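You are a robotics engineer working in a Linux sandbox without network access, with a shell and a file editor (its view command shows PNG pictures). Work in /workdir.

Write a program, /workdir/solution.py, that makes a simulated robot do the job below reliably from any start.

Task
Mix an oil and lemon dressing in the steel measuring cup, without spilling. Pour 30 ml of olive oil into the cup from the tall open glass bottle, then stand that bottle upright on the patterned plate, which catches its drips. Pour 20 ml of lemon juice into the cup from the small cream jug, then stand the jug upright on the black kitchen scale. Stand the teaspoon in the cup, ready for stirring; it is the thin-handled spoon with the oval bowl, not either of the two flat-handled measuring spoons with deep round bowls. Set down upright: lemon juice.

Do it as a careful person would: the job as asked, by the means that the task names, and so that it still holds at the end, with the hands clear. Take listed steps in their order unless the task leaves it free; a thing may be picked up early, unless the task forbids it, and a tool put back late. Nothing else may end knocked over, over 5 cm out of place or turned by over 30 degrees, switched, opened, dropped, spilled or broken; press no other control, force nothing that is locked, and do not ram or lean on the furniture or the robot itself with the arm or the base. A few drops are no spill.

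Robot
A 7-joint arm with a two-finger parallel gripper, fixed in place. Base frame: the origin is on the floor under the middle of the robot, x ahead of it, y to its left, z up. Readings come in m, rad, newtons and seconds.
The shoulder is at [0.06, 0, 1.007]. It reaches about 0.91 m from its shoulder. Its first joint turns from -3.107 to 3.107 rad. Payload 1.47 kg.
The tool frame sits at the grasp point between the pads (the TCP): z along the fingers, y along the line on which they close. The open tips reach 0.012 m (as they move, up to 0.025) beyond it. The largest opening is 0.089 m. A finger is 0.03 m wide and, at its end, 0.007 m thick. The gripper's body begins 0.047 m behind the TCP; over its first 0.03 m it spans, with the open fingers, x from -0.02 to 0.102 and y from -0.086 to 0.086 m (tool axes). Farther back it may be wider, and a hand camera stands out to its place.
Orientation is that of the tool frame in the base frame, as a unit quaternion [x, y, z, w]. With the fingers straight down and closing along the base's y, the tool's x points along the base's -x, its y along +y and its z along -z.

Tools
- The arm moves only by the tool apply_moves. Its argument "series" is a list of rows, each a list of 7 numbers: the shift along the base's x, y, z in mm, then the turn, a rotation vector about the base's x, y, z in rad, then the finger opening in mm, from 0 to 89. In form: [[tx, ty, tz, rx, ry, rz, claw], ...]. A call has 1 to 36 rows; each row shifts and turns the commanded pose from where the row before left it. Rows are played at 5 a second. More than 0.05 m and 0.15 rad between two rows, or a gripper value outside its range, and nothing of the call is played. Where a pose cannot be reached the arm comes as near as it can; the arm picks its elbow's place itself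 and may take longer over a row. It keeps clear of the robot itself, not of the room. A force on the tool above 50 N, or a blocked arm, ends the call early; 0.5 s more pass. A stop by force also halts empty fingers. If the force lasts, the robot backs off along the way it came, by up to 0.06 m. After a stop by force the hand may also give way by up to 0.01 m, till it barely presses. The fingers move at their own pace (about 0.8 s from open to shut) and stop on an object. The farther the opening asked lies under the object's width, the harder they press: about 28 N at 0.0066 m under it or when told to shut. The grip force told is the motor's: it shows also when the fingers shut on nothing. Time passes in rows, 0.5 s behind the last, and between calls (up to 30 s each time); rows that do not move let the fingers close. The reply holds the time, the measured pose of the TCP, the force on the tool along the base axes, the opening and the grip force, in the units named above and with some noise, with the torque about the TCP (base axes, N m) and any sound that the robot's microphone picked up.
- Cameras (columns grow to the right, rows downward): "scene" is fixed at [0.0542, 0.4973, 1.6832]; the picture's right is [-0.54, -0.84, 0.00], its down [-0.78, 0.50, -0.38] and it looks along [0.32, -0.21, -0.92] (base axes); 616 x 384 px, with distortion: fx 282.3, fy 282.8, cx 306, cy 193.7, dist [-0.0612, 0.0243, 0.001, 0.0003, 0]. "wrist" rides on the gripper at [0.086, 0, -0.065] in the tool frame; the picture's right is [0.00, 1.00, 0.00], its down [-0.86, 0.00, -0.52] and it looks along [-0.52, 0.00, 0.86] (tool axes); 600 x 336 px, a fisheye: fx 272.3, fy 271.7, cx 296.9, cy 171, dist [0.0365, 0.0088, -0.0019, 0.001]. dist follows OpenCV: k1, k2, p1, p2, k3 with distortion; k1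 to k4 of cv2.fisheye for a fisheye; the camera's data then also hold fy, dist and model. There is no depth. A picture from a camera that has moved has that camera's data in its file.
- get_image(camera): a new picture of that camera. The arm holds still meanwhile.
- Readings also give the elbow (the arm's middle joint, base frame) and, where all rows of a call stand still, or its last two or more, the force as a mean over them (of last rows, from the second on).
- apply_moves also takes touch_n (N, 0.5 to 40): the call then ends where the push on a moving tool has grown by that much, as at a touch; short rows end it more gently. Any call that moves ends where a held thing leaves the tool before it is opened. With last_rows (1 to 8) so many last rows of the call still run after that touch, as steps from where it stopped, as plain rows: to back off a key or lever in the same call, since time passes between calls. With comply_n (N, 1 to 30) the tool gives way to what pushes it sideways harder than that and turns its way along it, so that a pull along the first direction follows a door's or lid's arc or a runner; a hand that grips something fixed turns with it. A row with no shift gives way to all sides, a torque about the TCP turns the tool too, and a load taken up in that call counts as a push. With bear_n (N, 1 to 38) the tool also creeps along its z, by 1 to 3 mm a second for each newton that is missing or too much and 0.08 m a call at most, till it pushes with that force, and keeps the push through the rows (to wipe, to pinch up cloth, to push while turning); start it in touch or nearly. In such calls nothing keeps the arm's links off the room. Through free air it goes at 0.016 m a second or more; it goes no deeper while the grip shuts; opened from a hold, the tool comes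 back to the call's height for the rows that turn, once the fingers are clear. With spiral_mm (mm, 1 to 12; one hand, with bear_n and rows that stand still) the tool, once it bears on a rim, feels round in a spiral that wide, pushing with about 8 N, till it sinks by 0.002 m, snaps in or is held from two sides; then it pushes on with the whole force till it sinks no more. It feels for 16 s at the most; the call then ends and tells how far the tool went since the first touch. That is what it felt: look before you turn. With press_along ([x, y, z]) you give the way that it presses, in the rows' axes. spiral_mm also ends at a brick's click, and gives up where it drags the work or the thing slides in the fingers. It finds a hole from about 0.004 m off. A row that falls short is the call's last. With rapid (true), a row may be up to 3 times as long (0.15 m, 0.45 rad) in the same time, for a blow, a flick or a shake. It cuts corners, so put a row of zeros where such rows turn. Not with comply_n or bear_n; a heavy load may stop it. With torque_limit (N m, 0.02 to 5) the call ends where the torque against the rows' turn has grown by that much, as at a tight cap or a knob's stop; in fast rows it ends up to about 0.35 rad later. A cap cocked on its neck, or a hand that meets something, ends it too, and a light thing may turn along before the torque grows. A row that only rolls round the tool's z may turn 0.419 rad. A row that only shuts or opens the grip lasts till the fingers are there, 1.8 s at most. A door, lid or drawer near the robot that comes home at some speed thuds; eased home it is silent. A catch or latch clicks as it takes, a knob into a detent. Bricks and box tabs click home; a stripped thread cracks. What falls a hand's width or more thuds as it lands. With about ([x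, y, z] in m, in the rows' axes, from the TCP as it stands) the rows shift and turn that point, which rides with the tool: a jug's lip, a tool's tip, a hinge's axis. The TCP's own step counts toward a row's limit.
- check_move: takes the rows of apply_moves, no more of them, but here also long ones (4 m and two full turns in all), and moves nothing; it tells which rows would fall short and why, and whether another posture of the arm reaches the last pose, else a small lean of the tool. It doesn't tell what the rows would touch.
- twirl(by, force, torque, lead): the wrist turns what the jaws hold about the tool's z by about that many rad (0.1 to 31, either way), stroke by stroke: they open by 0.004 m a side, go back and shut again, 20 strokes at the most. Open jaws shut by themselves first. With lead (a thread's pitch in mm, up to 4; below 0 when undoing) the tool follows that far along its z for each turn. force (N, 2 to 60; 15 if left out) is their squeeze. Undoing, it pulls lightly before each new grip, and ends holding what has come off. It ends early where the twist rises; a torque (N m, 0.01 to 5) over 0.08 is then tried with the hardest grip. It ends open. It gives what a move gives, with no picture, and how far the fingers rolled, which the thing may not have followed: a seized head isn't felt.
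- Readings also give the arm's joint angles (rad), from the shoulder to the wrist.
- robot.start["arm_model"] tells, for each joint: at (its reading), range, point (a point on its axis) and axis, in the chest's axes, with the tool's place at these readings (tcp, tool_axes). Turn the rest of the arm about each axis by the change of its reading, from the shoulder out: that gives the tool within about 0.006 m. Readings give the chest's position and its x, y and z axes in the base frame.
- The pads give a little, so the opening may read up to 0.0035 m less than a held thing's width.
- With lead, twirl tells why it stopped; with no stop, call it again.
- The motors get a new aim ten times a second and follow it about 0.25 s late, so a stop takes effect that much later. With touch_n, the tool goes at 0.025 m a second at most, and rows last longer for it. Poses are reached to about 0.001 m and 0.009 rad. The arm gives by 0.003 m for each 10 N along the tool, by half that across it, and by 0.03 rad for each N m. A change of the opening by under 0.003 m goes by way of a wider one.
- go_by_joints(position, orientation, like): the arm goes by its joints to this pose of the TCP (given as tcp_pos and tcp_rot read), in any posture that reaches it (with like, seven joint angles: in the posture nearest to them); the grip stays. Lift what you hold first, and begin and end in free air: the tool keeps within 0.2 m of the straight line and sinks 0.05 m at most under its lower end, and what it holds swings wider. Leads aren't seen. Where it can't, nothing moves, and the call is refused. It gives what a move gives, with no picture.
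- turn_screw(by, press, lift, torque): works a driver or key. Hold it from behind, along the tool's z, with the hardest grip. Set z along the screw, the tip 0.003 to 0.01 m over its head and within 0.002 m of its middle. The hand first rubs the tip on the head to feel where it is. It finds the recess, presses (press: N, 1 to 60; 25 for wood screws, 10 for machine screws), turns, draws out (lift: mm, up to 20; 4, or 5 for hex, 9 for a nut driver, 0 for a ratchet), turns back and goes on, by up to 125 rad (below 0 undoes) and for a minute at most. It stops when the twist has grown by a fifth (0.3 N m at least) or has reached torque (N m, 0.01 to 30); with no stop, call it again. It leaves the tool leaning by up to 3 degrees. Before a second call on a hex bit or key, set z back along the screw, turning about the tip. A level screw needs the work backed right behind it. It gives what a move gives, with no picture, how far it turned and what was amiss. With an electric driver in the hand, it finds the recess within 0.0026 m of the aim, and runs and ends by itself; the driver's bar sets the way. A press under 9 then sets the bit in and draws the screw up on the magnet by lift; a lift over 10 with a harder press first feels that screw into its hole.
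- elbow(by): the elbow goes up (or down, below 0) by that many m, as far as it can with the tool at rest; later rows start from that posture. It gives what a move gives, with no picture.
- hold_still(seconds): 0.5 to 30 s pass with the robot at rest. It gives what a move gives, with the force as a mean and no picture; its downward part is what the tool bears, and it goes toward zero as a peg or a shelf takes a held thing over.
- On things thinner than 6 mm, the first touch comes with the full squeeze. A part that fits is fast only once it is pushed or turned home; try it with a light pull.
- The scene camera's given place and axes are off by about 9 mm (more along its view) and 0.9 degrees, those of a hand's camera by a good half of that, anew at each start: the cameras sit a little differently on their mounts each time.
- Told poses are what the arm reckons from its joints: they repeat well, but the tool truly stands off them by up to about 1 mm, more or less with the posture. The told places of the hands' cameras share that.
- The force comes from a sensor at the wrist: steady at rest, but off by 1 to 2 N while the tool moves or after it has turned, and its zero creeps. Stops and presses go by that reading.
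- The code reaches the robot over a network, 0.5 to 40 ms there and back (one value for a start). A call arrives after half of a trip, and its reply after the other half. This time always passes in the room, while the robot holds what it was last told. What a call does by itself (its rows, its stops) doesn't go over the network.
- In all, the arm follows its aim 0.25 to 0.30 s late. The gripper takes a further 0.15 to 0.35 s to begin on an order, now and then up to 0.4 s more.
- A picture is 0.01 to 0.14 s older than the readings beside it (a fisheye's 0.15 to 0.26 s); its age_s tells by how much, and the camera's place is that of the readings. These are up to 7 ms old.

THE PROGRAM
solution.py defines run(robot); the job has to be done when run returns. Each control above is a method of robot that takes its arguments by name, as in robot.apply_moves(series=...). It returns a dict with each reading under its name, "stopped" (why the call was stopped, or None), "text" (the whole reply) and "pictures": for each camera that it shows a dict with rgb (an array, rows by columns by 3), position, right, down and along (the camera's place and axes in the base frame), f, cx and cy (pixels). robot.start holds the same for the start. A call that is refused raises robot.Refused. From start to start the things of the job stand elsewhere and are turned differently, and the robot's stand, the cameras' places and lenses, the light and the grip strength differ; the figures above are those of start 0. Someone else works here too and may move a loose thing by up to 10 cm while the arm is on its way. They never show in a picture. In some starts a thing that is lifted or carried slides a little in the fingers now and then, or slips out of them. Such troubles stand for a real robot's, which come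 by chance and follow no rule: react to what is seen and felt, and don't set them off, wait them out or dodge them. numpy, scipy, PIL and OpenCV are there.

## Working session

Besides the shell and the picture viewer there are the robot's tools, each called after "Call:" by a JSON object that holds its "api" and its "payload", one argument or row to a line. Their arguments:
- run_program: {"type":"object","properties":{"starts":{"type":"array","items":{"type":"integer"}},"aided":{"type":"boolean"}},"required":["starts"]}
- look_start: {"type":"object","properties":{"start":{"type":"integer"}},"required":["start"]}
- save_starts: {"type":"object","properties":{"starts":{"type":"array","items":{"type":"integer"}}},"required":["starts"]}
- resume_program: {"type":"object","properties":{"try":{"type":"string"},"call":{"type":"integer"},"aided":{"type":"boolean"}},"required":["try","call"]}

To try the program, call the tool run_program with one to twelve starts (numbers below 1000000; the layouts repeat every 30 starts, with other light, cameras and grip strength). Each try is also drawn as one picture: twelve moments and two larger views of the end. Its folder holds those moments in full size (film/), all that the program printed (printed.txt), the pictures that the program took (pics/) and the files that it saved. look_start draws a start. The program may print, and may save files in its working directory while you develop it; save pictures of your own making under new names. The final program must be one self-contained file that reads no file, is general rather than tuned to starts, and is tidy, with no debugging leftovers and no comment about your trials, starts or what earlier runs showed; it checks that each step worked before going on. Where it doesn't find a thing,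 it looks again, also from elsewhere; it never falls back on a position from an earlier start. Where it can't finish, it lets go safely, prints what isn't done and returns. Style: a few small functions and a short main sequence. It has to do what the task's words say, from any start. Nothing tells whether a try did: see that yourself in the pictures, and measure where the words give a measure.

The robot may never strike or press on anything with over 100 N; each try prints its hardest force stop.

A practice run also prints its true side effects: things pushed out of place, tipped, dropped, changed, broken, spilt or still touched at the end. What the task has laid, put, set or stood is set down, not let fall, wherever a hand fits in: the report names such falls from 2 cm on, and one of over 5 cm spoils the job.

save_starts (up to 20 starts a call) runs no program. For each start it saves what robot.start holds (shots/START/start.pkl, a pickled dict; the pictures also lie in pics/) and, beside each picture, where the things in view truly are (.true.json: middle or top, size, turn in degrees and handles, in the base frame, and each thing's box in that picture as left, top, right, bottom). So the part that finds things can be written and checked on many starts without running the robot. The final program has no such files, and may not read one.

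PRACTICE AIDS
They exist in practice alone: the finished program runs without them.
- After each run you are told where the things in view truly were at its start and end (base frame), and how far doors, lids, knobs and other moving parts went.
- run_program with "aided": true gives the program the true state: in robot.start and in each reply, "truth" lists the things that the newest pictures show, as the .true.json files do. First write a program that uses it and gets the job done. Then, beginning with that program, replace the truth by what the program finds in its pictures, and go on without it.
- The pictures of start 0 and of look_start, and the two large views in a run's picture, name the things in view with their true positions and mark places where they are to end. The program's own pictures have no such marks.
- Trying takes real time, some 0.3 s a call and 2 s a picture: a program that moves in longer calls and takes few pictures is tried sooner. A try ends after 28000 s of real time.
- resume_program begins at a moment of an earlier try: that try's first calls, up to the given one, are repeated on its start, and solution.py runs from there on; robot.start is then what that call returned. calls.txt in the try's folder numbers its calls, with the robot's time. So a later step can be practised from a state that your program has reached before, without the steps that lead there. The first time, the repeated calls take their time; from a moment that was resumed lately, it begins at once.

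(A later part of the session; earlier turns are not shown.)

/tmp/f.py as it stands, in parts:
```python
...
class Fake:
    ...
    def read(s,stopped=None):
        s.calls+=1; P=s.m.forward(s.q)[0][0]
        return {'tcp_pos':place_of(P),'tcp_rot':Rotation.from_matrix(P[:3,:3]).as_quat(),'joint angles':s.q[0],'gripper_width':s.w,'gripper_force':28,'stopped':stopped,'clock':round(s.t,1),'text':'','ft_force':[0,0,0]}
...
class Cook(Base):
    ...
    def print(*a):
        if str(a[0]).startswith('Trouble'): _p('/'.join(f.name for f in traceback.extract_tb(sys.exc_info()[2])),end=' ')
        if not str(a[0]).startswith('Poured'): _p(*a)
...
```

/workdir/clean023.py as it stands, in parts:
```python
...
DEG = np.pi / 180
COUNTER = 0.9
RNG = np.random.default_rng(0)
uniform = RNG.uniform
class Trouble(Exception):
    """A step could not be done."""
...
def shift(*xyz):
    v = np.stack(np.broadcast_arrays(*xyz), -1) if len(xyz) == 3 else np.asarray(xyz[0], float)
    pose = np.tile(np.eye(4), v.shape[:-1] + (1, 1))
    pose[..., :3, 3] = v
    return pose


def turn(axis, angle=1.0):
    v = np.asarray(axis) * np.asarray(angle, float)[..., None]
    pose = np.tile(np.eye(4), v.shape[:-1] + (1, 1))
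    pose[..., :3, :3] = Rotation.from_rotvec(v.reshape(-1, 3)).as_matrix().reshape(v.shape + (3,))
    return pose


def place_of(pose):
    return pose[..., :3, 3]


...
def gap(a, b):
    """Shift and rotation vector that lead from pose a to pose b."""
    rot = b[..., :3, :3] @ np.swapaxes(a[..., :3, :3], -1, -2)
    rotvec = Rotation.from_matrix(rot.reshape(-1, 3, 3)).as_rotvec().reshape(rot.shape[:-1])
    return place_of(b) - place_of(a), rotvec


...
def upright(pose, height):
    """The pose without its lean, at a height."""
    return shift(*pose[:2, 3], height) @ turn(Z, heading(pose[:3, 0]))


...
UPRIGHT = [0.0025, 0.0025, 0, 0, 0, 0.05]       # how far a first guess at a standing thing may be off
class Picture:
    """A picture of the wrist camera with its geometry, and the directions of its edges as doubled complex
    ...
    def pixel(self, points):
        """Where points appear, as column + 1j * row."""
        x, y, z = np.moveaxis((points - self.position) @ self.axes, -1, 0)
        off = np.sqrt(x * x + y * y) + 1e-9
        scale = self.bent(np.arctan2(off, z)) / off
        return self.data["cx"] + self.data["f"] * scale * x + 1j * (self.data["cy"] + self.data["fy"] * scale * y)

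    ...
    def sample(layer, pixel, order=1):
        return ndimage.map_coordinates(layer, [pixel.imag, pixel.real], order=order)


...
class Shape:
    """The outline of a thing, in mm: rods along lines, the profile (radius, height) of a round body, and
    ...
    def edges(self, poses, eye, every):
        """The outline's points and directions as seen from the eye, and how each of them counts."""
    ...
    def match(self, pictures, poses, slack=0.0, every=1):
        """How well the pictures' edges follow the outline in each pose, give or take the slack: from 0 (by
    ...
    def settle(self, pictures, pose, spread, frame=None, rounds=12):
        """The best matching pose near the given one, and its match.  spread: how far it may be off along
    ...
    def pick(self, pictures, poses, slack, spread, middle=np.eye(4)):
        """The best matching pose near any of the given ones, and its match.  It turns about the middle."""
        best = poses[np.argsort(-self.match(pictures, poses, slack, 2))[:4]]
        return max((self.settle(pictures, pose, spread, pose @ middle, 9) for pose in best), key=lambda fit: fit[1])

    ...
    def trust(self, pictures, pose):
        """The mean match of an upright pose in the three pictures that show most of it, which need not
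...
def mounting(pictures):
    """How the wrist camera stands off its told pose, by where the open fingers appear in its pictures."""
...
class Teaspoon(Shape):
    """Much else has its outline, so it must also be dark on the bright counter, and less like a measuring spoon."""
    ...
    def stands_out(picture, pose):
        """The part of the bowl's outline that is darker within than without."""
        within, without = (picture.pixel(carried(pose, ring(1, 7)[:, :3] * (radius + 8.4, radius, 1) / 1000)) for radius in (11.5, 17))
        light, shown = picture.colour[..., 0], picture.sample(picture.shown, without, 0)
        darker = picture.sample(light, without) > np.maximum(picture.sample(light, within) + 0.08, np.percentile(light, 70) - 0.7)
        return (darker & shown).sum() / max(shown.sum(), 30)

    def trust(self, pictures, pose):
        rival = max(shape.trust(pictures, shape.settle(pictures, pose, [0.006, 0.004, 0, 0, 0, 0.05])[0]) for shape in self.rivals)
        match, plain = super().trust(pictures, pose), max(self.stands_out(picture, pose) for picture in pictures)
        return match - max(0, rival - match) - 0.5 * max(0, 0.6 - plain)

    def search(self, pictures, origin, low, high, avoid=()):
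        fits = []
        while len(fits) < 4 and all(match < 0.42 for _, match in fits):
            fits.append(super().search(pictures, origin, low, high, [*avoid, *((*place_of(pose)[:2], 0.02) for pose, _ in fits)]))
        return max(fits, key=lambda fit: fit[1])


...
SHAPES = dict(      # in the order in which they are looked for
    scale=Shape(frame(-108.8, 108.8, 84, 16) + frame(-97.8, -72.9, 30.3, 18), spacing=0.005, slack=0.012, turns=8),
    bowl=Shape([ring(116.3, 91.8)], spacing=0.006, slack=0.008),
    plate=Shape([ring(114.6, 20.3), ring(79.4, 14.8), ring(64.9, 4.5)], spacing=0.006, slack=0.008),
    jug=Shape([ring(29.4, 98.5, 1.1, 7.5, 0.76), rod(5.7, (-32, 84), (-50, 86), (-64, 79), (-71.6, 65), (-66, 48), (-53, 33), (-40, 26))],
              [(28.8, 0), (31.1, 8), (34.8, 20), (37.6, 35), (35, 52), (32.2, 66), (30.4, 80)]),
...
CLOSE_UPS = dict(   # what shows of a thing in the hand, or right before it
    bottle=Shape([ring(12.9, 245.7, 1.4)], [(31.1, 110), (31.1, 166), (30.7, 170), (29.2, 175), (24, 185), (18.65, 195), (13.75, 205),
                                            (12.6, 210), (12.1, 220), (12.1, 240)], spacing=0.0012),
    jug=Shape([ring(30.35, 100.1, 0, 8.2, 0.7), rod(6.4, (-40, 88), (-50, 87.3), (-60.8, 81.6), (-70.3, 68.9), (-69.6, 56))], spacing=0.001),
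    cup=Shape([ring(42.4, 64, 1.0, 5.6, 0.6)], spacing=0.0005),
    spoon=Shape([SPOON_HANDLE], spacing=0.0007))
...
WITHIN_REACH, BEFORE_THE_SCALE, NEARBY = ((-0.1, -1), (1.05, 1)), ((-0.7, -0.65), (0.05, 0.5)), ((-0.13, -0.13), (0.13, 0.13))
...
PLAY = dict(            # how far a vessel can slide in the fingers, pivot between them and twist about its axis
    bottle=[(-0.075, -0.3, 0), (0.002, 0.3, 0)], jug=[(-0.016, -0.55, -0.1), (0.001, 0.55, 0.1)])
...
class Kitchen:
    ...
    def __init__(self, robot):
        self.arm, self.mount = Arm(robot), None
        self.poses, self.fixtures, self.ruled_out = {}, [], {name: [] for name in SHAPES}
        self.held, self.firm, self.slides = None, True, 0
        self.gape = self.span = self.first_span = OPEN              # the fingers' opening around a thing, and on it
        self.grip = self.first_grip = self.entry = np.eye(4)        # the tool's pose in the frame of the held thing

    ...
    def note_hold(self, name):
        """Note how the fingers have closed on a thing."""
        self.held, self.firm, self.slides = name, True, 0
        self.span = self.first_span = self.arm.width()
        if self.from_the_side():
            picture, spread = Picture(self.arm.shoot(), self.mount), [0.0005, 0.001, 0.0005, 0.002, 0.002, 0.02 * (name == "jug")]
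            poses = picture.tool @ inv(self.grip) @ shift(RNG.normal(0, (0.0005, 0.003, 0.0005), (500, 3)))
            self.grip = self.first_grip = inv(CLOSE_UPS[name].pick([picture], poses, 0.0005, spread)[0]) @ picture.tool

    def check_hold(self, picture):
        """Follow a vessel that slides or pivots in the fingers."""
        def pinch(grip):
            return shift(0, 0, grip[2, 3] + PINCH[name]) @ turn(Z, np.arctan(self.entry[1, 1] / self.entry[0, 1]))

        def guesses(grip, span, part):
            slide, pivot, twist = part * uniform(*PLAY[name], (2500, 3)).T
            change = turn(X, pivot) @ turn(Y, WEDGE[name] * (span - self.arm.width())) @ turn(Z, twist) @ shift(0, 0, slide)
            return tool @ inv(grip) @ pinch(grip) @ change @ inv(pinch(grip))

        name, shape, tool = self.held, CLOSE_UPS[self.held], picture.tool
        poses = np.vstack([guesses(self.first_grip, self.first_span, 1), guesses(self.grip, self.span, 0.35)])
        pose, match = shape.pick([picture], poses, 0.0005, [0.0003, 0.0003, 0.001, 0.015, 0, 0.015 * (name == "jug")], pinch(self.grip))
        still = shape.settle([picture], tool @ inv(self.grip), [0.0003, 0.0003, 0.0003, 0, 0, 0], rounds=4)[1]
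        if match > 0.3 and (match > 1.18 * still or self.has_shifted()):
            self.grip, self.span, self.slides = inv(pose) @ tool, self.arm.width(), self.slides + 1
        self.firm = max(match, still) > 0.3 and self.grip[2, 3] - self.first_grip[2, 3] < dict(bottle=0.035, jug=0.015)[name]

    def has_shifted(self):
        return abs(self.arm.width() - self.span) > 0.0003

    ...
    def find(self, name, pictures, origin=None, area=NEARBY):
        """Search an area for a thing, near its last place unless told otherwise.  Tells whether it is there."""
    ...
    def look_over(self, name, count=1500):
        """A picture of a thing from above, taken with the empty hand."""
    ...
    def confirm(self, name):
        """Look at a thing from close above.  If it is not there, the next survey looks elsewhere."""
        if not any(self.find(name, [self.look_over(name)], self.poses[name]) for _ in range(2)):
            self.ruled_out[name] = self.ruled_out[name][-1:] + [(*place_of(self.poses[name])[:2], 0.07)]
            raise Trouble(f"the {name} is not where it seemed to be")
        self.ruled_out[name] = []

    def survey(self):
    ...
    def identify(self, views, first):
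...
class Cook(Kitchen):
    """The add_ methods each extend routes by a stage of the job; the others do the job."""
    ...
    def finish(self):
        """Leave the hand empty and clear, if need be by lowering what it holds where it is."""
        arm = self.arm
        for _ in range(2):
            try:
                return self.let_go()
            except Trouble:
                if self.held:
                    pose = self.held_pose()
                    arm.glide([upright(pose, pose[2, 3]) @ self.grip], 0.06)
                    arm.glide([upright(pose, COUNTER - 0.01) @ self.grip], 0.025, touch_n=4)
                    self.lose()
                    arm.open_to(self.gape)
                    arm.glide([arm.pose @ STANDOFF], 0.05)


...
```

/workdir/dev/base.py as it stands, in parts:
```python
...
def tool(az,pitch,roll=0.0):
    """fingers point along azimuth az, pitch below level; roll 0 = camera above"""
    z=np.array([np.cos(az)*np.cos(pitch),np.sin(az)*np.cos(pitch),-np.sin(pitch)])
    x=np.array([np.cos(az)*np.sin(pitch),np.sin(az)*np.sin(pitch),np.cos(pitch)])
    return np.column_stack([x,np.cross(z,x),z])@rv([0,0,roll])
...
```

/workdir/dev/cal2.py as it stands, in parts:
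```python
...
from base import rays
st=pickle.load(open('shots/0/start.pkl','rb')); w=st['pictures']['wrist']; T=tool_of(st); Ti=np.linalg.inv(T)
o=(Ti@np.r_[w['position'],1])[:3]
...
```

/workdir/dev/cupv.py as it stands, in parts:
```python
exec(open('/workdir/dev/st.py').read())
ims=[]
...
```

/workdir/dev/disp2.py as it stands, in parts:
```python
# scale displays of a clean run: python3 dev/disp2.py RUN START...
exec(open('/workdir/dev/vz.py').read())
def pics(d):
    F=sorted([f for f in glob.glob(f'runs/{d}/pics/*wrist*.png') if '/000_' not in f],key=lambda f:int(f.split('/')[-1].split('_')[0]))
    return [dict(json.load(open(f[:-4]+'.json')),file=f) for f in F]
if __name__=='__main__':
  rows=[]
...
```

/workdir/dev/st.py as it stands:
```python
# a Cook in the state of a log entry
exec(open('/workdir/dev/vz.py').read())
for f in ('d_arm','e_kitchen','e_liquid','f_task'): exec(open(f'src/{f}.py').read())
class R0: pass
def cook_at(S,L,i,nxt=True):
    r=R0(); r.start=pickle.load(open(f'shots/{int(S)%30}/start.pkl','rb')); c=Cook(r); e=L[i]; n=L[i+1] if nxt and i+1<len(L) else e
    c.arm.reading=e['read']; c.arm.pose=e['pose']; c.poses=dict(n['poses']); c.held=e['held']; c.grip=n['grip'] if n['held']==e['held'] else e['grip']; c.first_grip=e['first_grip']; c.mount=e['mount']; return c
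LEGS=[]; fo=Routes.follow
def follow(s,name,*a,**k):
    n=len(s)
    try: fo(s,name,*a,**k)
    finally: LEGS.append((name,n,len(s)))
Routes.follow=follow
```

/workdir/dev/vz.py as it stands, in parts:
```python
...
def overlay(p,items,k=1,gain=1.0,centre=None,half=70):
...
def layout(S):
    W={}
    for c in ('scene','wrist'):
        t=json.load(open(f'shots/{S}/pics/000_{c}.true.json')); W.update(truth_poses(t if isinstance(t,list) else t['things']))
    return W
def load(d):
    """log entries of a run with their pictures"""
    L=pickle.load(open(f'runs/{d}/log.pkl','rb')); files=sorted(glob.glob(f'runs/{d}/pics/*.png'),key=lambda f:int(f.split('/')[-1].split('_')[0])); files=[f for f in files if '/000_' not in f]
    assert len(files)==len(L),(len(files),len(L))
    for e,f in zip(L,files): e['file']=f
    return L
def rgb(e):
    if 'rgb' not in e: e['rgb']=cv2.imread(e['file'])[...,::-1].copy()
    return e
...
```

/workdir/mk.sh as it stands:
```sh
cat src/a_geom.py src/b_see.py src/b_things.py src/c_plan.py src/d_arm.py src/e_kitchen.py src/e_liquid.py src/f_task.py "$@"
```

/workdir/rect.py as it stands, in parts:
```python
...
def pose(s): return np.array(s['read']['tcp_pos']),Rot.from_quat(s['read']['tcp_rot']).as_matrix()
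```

View /workdir/v/s1.png

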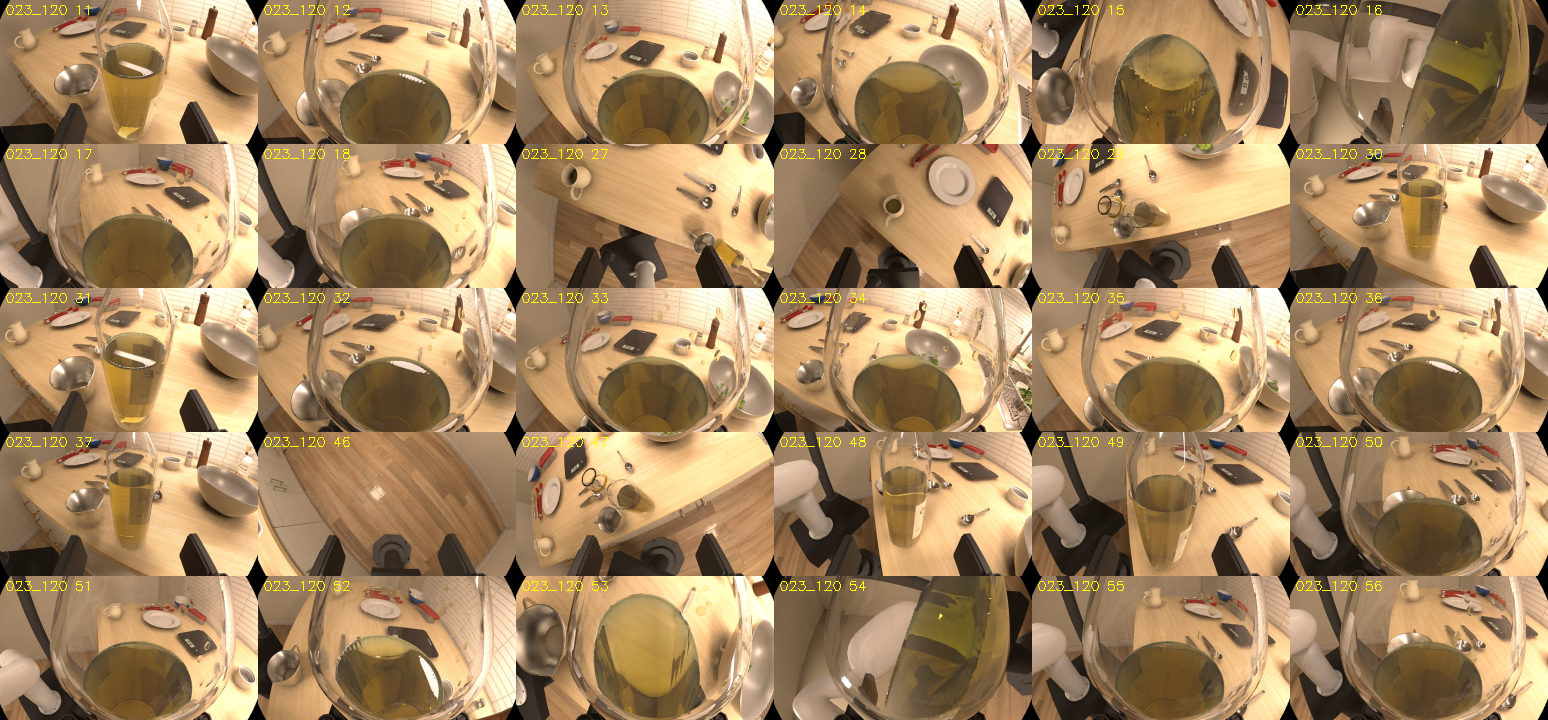

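View /workdir/v/s.png

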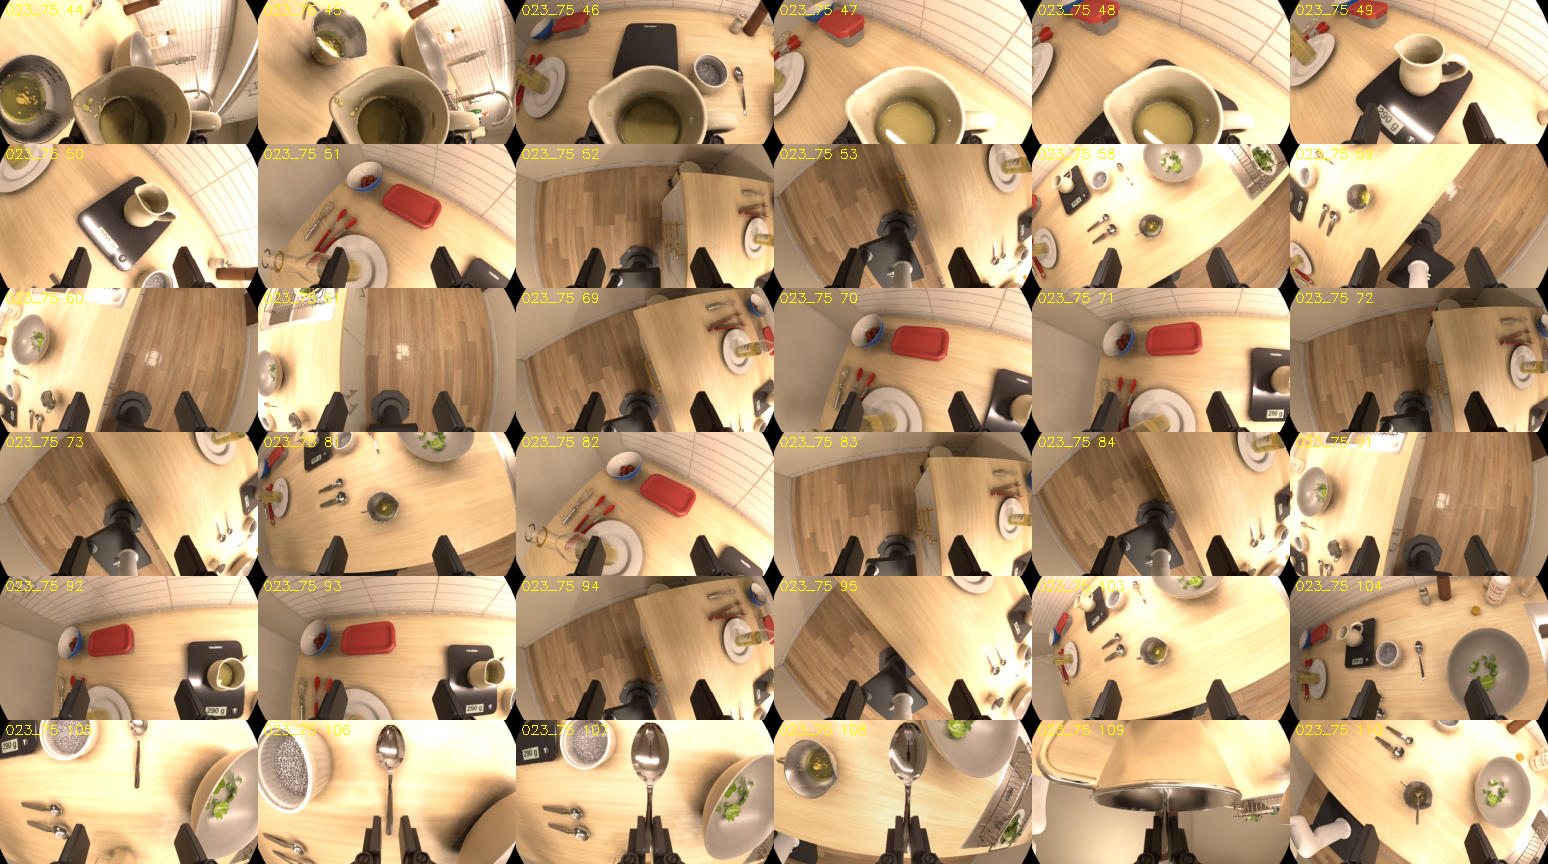

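```bash
cd /workdir && cat > /tmp/a.py <<'EOF'
exec(open('/workdir/dev/st.py').read())
exec(open('dev/disp2.py').read().split('\n',2)[2].split("if __name__")[0])
L=pics('023_start120'); mount=mounting([Picture(rgb(e)) for e in L[:9]]); S=CLOSE_UPS['bottle']; B=layout(0)['bottle']; ims=[]
for i0,ii in ((12,(13,14,15,16,17)),(32,(33,34,35)),(50,(51,52,53,54,55))):
    p=Picture(rgb(L[i0]),mount); T=p.tool; g=inv(upright(B,COUNTER))@T; g[:2,3]=0; 
    poses=T@inv(g)@shift(RNG.normal(0,(.003,.003,.0005),(1500,3))); pose,m=S.pick([p],poses,.0005,[0.0005, 0.001, 0.0005, 0.002, 0.002,0]); g=inv(pose)@T
    P,D,ok=S.edges(pose[None],p.position,1); vis=p.sample(p.shown,p.pixel(P[ok>0]),0).sum()/((S.signs>0).sum()+S.profile.shape[1])
    out=['%d first %.2f z %.0f vis %.2f'%(i0,m,g[2,3]*1000,vis)]
    for i in ii:
        p=Picture(rgb(L[i]),mount); still=S.settle([p],p.tool@inv(g),[.0003,.0003,.0003,0,0,0],rounds=4)[1]
        pin=shift(0,0,g[2,3])@turn(Z,np.arctan(g[1,1]/g[0,1])); sl,pv,_=uniform(*PLAY['bottle'],(2500,3)).T*np.r_[np.ones(1250),np.full(1250,.35)]
        q,m=S.pick([p],p.tool@inv(g)@pin@turn(X,pv)@shift(0,0,sl)@inv(pin),.0005,[.0003,.0003,.001,.015,0,0],pin)
        far=S.match([p],p.tool@inv(g)@shift(0,0,-np.linspace(.02,.07,50))).max()
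        out.append('%d: still %.2f best %.2f dz %.0f far %.2f'%(i,still,m,1000*((inv(q)@p.tool)[2,3]-g[2,3]),far))
        if i in(13,16,34,54): ims.append(overlay(p,[(S,p.tool@inv(g),(0,255,0))],1))
    print(*out,sep='\n  ')
cv2.imwrite('v/s.png',np.vstack([np.hstack(ims[:2]),np.hstack(ims[2:])]))
EOF
cat > /tmp/b.py <<'EOF'
exec(open('/workdir/dev/st.py').read())
exec(open('dev/disp2.py').read().split('\n',2)[2].split("if __name__")[0])
L=pics('023_start75'); r=R0(); r.start=pickle.load(open('shots/15/start.pkl','rb')); c=Cook(r); T=layout(15)
c.mount=mounting([Picture(rgb(e)) for e in L[:9]])
def hidden(e): c.arm.pose=Picture(rgb(e)).tool; return c.hidden()
se=Shape.search
def search(s,*a):
    r=se(s,*a)
    if s is SHAPES['spoon']: print('  cand',(place_of(inv(c.poses['scale'])@r[0])).round(3),'%.2f'%r[1],flush=True)
    return r
Shape.search=search
V=[(e,hidden(e)) for e in L[:9]]; c.identify(V,True); print('true',place_of(inv(c.poses['scale'])@T['spoon']) if 'spoon' in T else None)
ps=[Picture(e,c.mount,b) for e,b in V]; tp=shift(.748,-.25,.9)@turn(Z,2*DEG)@shift(.0477,0,0); tp=SHAPES['spoon'].settle(ps,tp,UPRIGHT)[0]; print('true trust',SHAPES['spoon'].trust(ps,tp),Shape.trust(SHAPES['spoon'],ps,tp),[round(Teaspoon.stands_out(p,tp),2) for p in ps])
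P=c.poses['spoon']; ims=[]
for i in (51,61,62,70,71,82):
    p=Picture(L[i],c.mount,hidden(L[i])); c.poses['spoon']=P; print(i,c.find('spoon',[p],P)); ims.append(overlay(p,[(SHAPES['spoon'],c.poses['spoon'],(0,255,0))],.85))
cv2.imwrite('v/s1.png',np.vstack([np.hstack(ims[:3]),np.hstack(ims[3:])]))
for S in range(30):
    try: W=layout(S); print(S,place_of(inv(W['scale'])@W['spoon'])[:2].round(2),end=' ')
    except Exception: pass
EOF
(OMP_NUM_THREADS=1 python3 /tmp/a.py > /tmp/a.txt 2>&1 & OMP_NUM_THREADS=1 python3 /tmp/b.py; wait); echo; cat /tmp/a.txt
```

```text
  cand [ 0.045  0.381 -0.   ] 0.26
  cand [ 0.043  0.42  -0.   ] -0.00
  cand [-0.065 -0.268  0.   ] 0.45
true [-0.062  -0.2691  0.    ]
true trust 0.45330058727119127 0.453337699216317 [np.float64(0.0), np.float64(0.04), np.float64(0.38), np.float64(0.51), np.float64(0.99), np.float64(0.0), np.float64(0.96), np.float64(0.6), np.float64(0.29)]
  cand [-0.191 -0.347  0.   ] -0.30
  cand [-0.191 -0.325  0.   ] -0.30
  cand [-0.195 -0.305  0.   ] -0.30
  cand [-0.195 -0.283  0.   ] -0.30
51 False
  cand [-0.05  -0.265  0.   ] 0.42
61 True
  cand [-0.058 -0.267 -0.   ] 0.45
62 True
  cand [-0.192 -0.348 -0.   ] -0.30
  cand [-0.192 -0.324 -0.   ] -0.30
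  cand [-0.194 -0.3    0.   ] -0.30
  cand [-0.197 -0.276 -0.   ] -0.30
70 False
  cand [-0.193 -0.346 -0.   ] -0.30
  cand [-0.193 -0.325  0.   ] -0.30
  cand [-0.191 -0.306 -0.   ] -0.30
  cand [-0.195 -0.284  0.   ] -0.30
71 False
  cand [-0.194 -0.351  0.   ] -0.30
  cand [-0.194 -0.327  0.   ] -0.30
  cand [-0.191 -0.301  0.   ] -0.30
  cand [-0.196 -0.28  -0.   ] -0.30
82 False
0 [-0.27 -0.26] 1 [-0.13 -0.19] 2 [-0.11 -0.3 ] 3 [-0.28 -0.29] 4 [-0.15 -0.24] 5 [-0.15 -0.16] 6 [-0.29 -0.27] 7 [-0.29 -0.3 ] 8 [-0.27 -0.3 ] 9 [-0.32 -0.22] 10 [-0.12 -0.27] 11 [-0.12 -0.25] 12 [-0.27 -0.31] 13 [-0.21 -0.27] 14 [-0.14 -0.27] 15 [-0.06 -0.27] 16 [-0.29 -0.22] 17 [-0.17 -0.24] 18 [-0.39 -0.16] 19 [-0.39 -0.1 ] 20 [-0.24 -0.16] 21 [-0.15 -0.29] 22 [-0.16 -0.16] 23 [-0.14 -0.25] 24 [-0.28 -0.29] 25 [-0.17 -0.29] 26 [-0.17 -0.25] 27 [-0.07 -0.28] 29 [-0.34 -0.26] 
12 first 0.33 z 106 vis 0.50
  13: still 0.28 best 0.30 dz -1 far 0.09
  14: still 0.31 best 0.33 dz -0 far 0.15
  15: still 0.35 best 0.36 dz -0 far 0.15
  16: still 0.22 best 0.27 dz -1 far 0.10
  17: still 0.28 best 0.31 dz -2 far 0.08
32 first 0.35 z 104 vis 0.50
  33: still 0.33 best 0.36 dz 1 far 0.06
  34: still 0.35 best 0.37 dz 1 far 0.10
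  35: still 0.36 best 0.37 dz 1 far 0.09
50 first 0.41 z 104 vis 0.50
  51: still 0.43 best 0.44 dz -0 far 0.13
  52: still 0.41 best 0.43 dz 1 far 0.18
  53: still 0.45 best 0.44 dz 1 far 0.16
  54: still 0.24 best 0.28 dz 0 far 0.07
  55: still 0.41 best 0.41 dz 0 far 0.18
```

View /workdir/v/s.png

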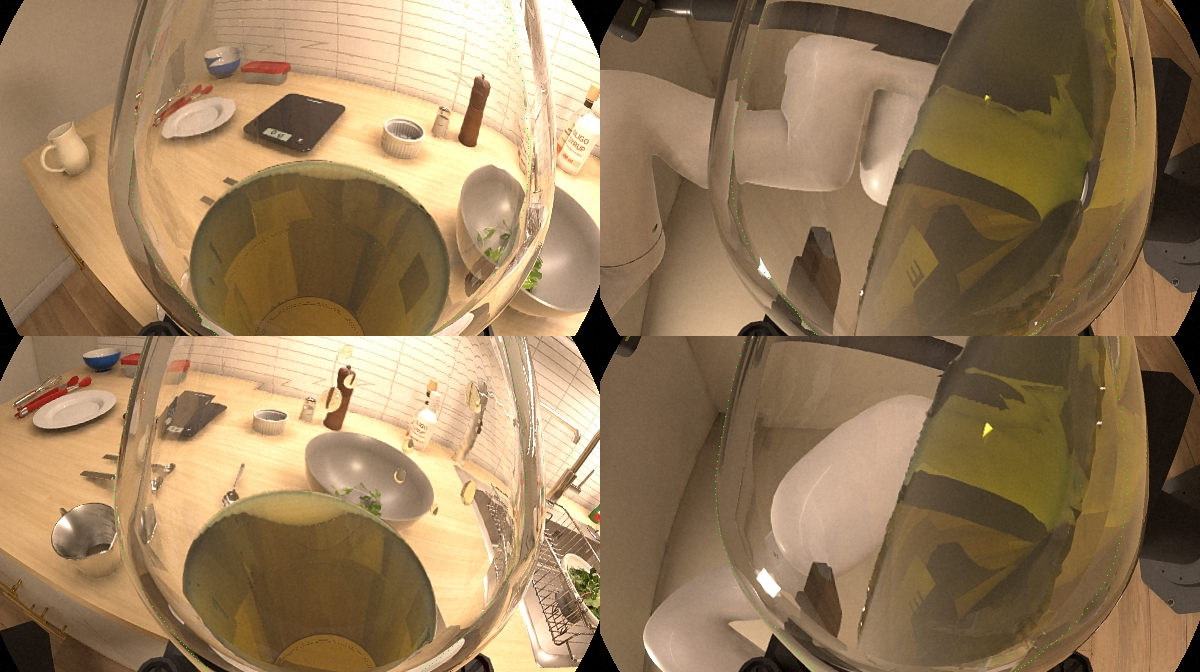

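View /workdir/v/s1.png

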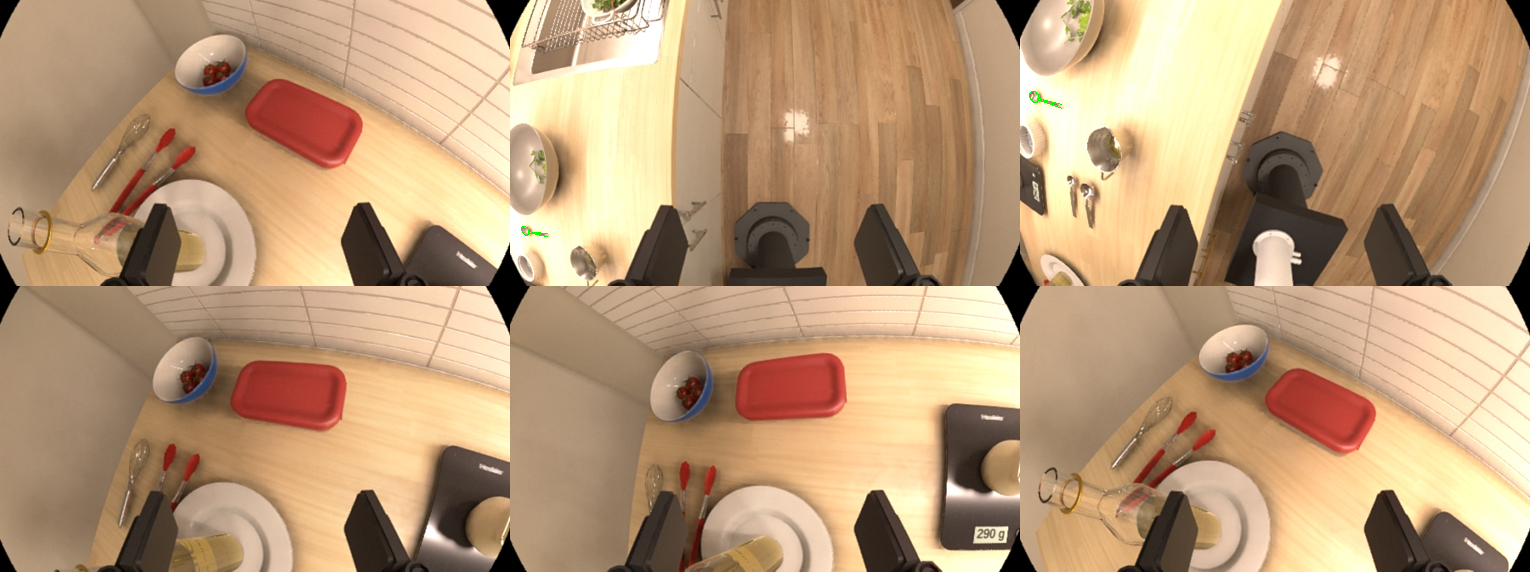

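```bash
cd /workdir && cat > /tmp/ed.py <<'EOF'
def sub(f,a,b,n=1):
    s=open(f).read(); assert s.count(a)==n,(f,a,s.count(a)); open(f,'w').write(s.replace(a,b))
K='src/e_kitchen.py'
sub(K,'''        self.held, self.firm, self.slides = None, True, 0
''','''        self.held, self.firm, self.slides = None, True, 0
        self.fair = 0.3                                             # the least match that tells where a held thing is
''')
sub(K,'''            self.grip = self.first_grip = inv(CLOSE_UPS[name].pick([picture], poses, 0.0005, spread)[0]) @ picture.tool
''','''            pose, match = CLOSE_UPS[name].pick([picture], poses, 0.0005, spread)
            self.grip = self.first_grip = inv(pose) @ picture.tool
            self.fair = np.clip(0.55 * match, 0.2, 0.3)
''')
sub(K,'if match > 0.3 and (match > 1.18 * still or self.has_shifted()):','if match > self.fair and (match > max(1.18 * still, still + 0.06) or self.has_shifted()):')
sub(K,'self.firm = max(match, still) > 0.3 and','self.firm = max(match, still) > self.fair and')
sub(K,'''        if not any(self.find(name, [self.look_over(name)], self.poses[name]) for _ in range(2)):
            self.ruled_out[name] = self.ruled_out[name][-1:] + [(*place_of(self.poses[name])[:2], 0.07)]
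            raise Trouble(f"the {name} is not where it seemed to be")
        self.ruled_out[name] = []
''','''        for _ in range(2):
            with suppress(NoWay):
                if self.find(name, [self.look_over(name)], self.poses[name]):
                    self.ruled_out[name] = []
                    return
        self.ruled_out[name] = self.ruled_out[name][-1:] + [(*place_of(self.poses[name])[:2], 0.07)]
        raise Trouble(f"the {name} is not where it seemed to be")
''')
sub('src/b_things.py','len(fits) < 4','len(fits) < 7')
sub('src/b_things.py','[:2], 0.02) for pose','[:2], 0.03) for pose')
EOF
python3 /tmp/ed.py
cat > /tmp/a.py <<'EOF'
exec(open('/workdir/dev/st.py').read())
exec(open('dev/disp2.py').read().split('\n',2)[2].split("if __name__")[0])
# the real note_hold / check_hold on logged pictures
def replay(c,L,i0,ii,tag):
    c.arm.shoot=lambda:rgb(L[i0]); c.note_hold('bottle'); out=['%s fair %.2f'%(tag,c.fair)]
    for i in ii:
        c.check_hold(Picture(rgb(L[i]),c.mount)); out.append('%d:%s/%.0f'%(i,'firm' if c.firm else 'LOOSE',1000*(c.grip[2,3]-c.first_grip[2,3])))
    print(*out,flush=True)
L=pics('023_start120'); r=R0(); r.start=pickle.load(open('shots/0/start.pkl','rb')); c=Cook(r); c.mount=mounting([Picture(rgb(e)) for e in L[:9]]); B=layout(0)['bottle']
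for i0,ii in ((12,(13,14,15,16,17)),(32,(33,34,35)),(50,(51,52,53,54,55))):
    g=inv(upright(B,COUNTER))@Picture(rgb(L[i0])).tool; g[:2,3]=0; c.grip=c.entry=g; replay(c,L,i0,ii,'120')
L=load('022_start76'); c=cook_at(76,L,12,False); c.entry=c.grip; replay(c,L,12,(13,14),'76')
L=load('022_start71'); c=cook_at(71,L,12,False); c.entry=c.grip; replay(c,L,12,range(13,24),'71')
EOF
cat > /tmp/b.py <<'EOF'
exec(open('/workdir/dev/st.py').read())
exec(open('dev/disp2.py').read().split('\n',2)[2].split("if __name__")[0])
L=pics('023_start75'); r=R0(); r.start=pickle.load(open('shots/15/start.pkl','rb')); c=Cook(r); T=layout(15)
c.mount=mounting([Picture(rgb(e)) for e in L[:9]])
def hidden(e): c.arm.pose=Picture(rgb(e)).tool; return c.hidden()
se=Shape.search
def search(s,*a):
    r=se(s,*a)
    if s is SHAPES['spoon']: print('  cand',(place_of(inv(c.poses['scale'])@r[0])).round(3),'%.2f'%r[1],flush=True)
    return r
Shape.search=search
RNG.random(77); V=[(e,hidden(e)) for e in L[:9]]; c.identify(V,True); print('err',gap(T['spoon'],c.poses['spoon'])[0])
del c.poses['spoon']; c.find('spoon',[Picture(e,c.mount,b) for e,b in V],c.poses['scale'],BEFORE_THE_SCALE); print('err',gap(T['spoon'],c.poses['spoon'])[0])
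EOF
sh mk.sh dev/fake.py > /tmp/f.py
( (OMP_NUM_THREADS=1 python3 /tmp/a.py; SLIDE=.15 OMP_NUM_THREADS=1 python3 /tmp/f.py 15 | cut -c1-150) > /tmp/a.txt 2>&1 & OMP_NUM_THREADS=1 python3 /tmp/b.py; wait); cat /tmp/a.txt
```

```text
  cand [ 0.046  0.38  -0.   ] 0.28
  cand [-0.066 -0.269 -0.   ] 0.45
err [-0.0029  0.0003 -0.    ]
  cand [0.046 0.38  0.   ] 0.28
  cand [0.046 0.405 0.   ] 0.02
  cand [-0.066 -0.269  0.   ] 0.45
err [-0.0034  0.0003 -0.    ]
120 fair 0.20 13:firm/0 14:firm/0 15:firm/0 16:firm/-4 17:firm/-6
120 fair 0.20 33:firm/0 34:firm/0 35:firm/0
120 fair 0.23 51:firm/0 52:firm/0 53:firm/1 54:firm/1 55:firm/1
76 fair 0.30 13:LOOSE/61 14:LOOSE/61
71 fair 0.30 13:firm/0 14:firm/0 15:firm/0 16:firm/0 17:firm/0 18:firm/0 19:firm/5 20:firm/10 21:firm/10 22:firm/15 23:firm/15
    release bottle pivot 4 lean 3
    release jug pivot 6 lean 0
END 15 robot 271 s, 138 calls, 56 pics, cpu 47 29.6 22.5 5 4 s1.00 218/61 s1.00 217/59
{'pick_up/take': 9.7, 'take/line_up': 7.8, 'pour/find_again': 7.7, 'attempt/pour': 6.5, 'pour/dose': 0.6, 'set_down/find_again': 4.4, 'set_down/put': 
```

```bash
cd /workdir && sh mk.sh > solution.py && python3 -c "import ast;ast.parse(open('solution.py').read())" && diff clean023.py solution.py | grep -c '^[<>]'; rm -rf src_old9 && cp -r src src_old9 && cp solution.py clean024.py
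```

```text
24
```

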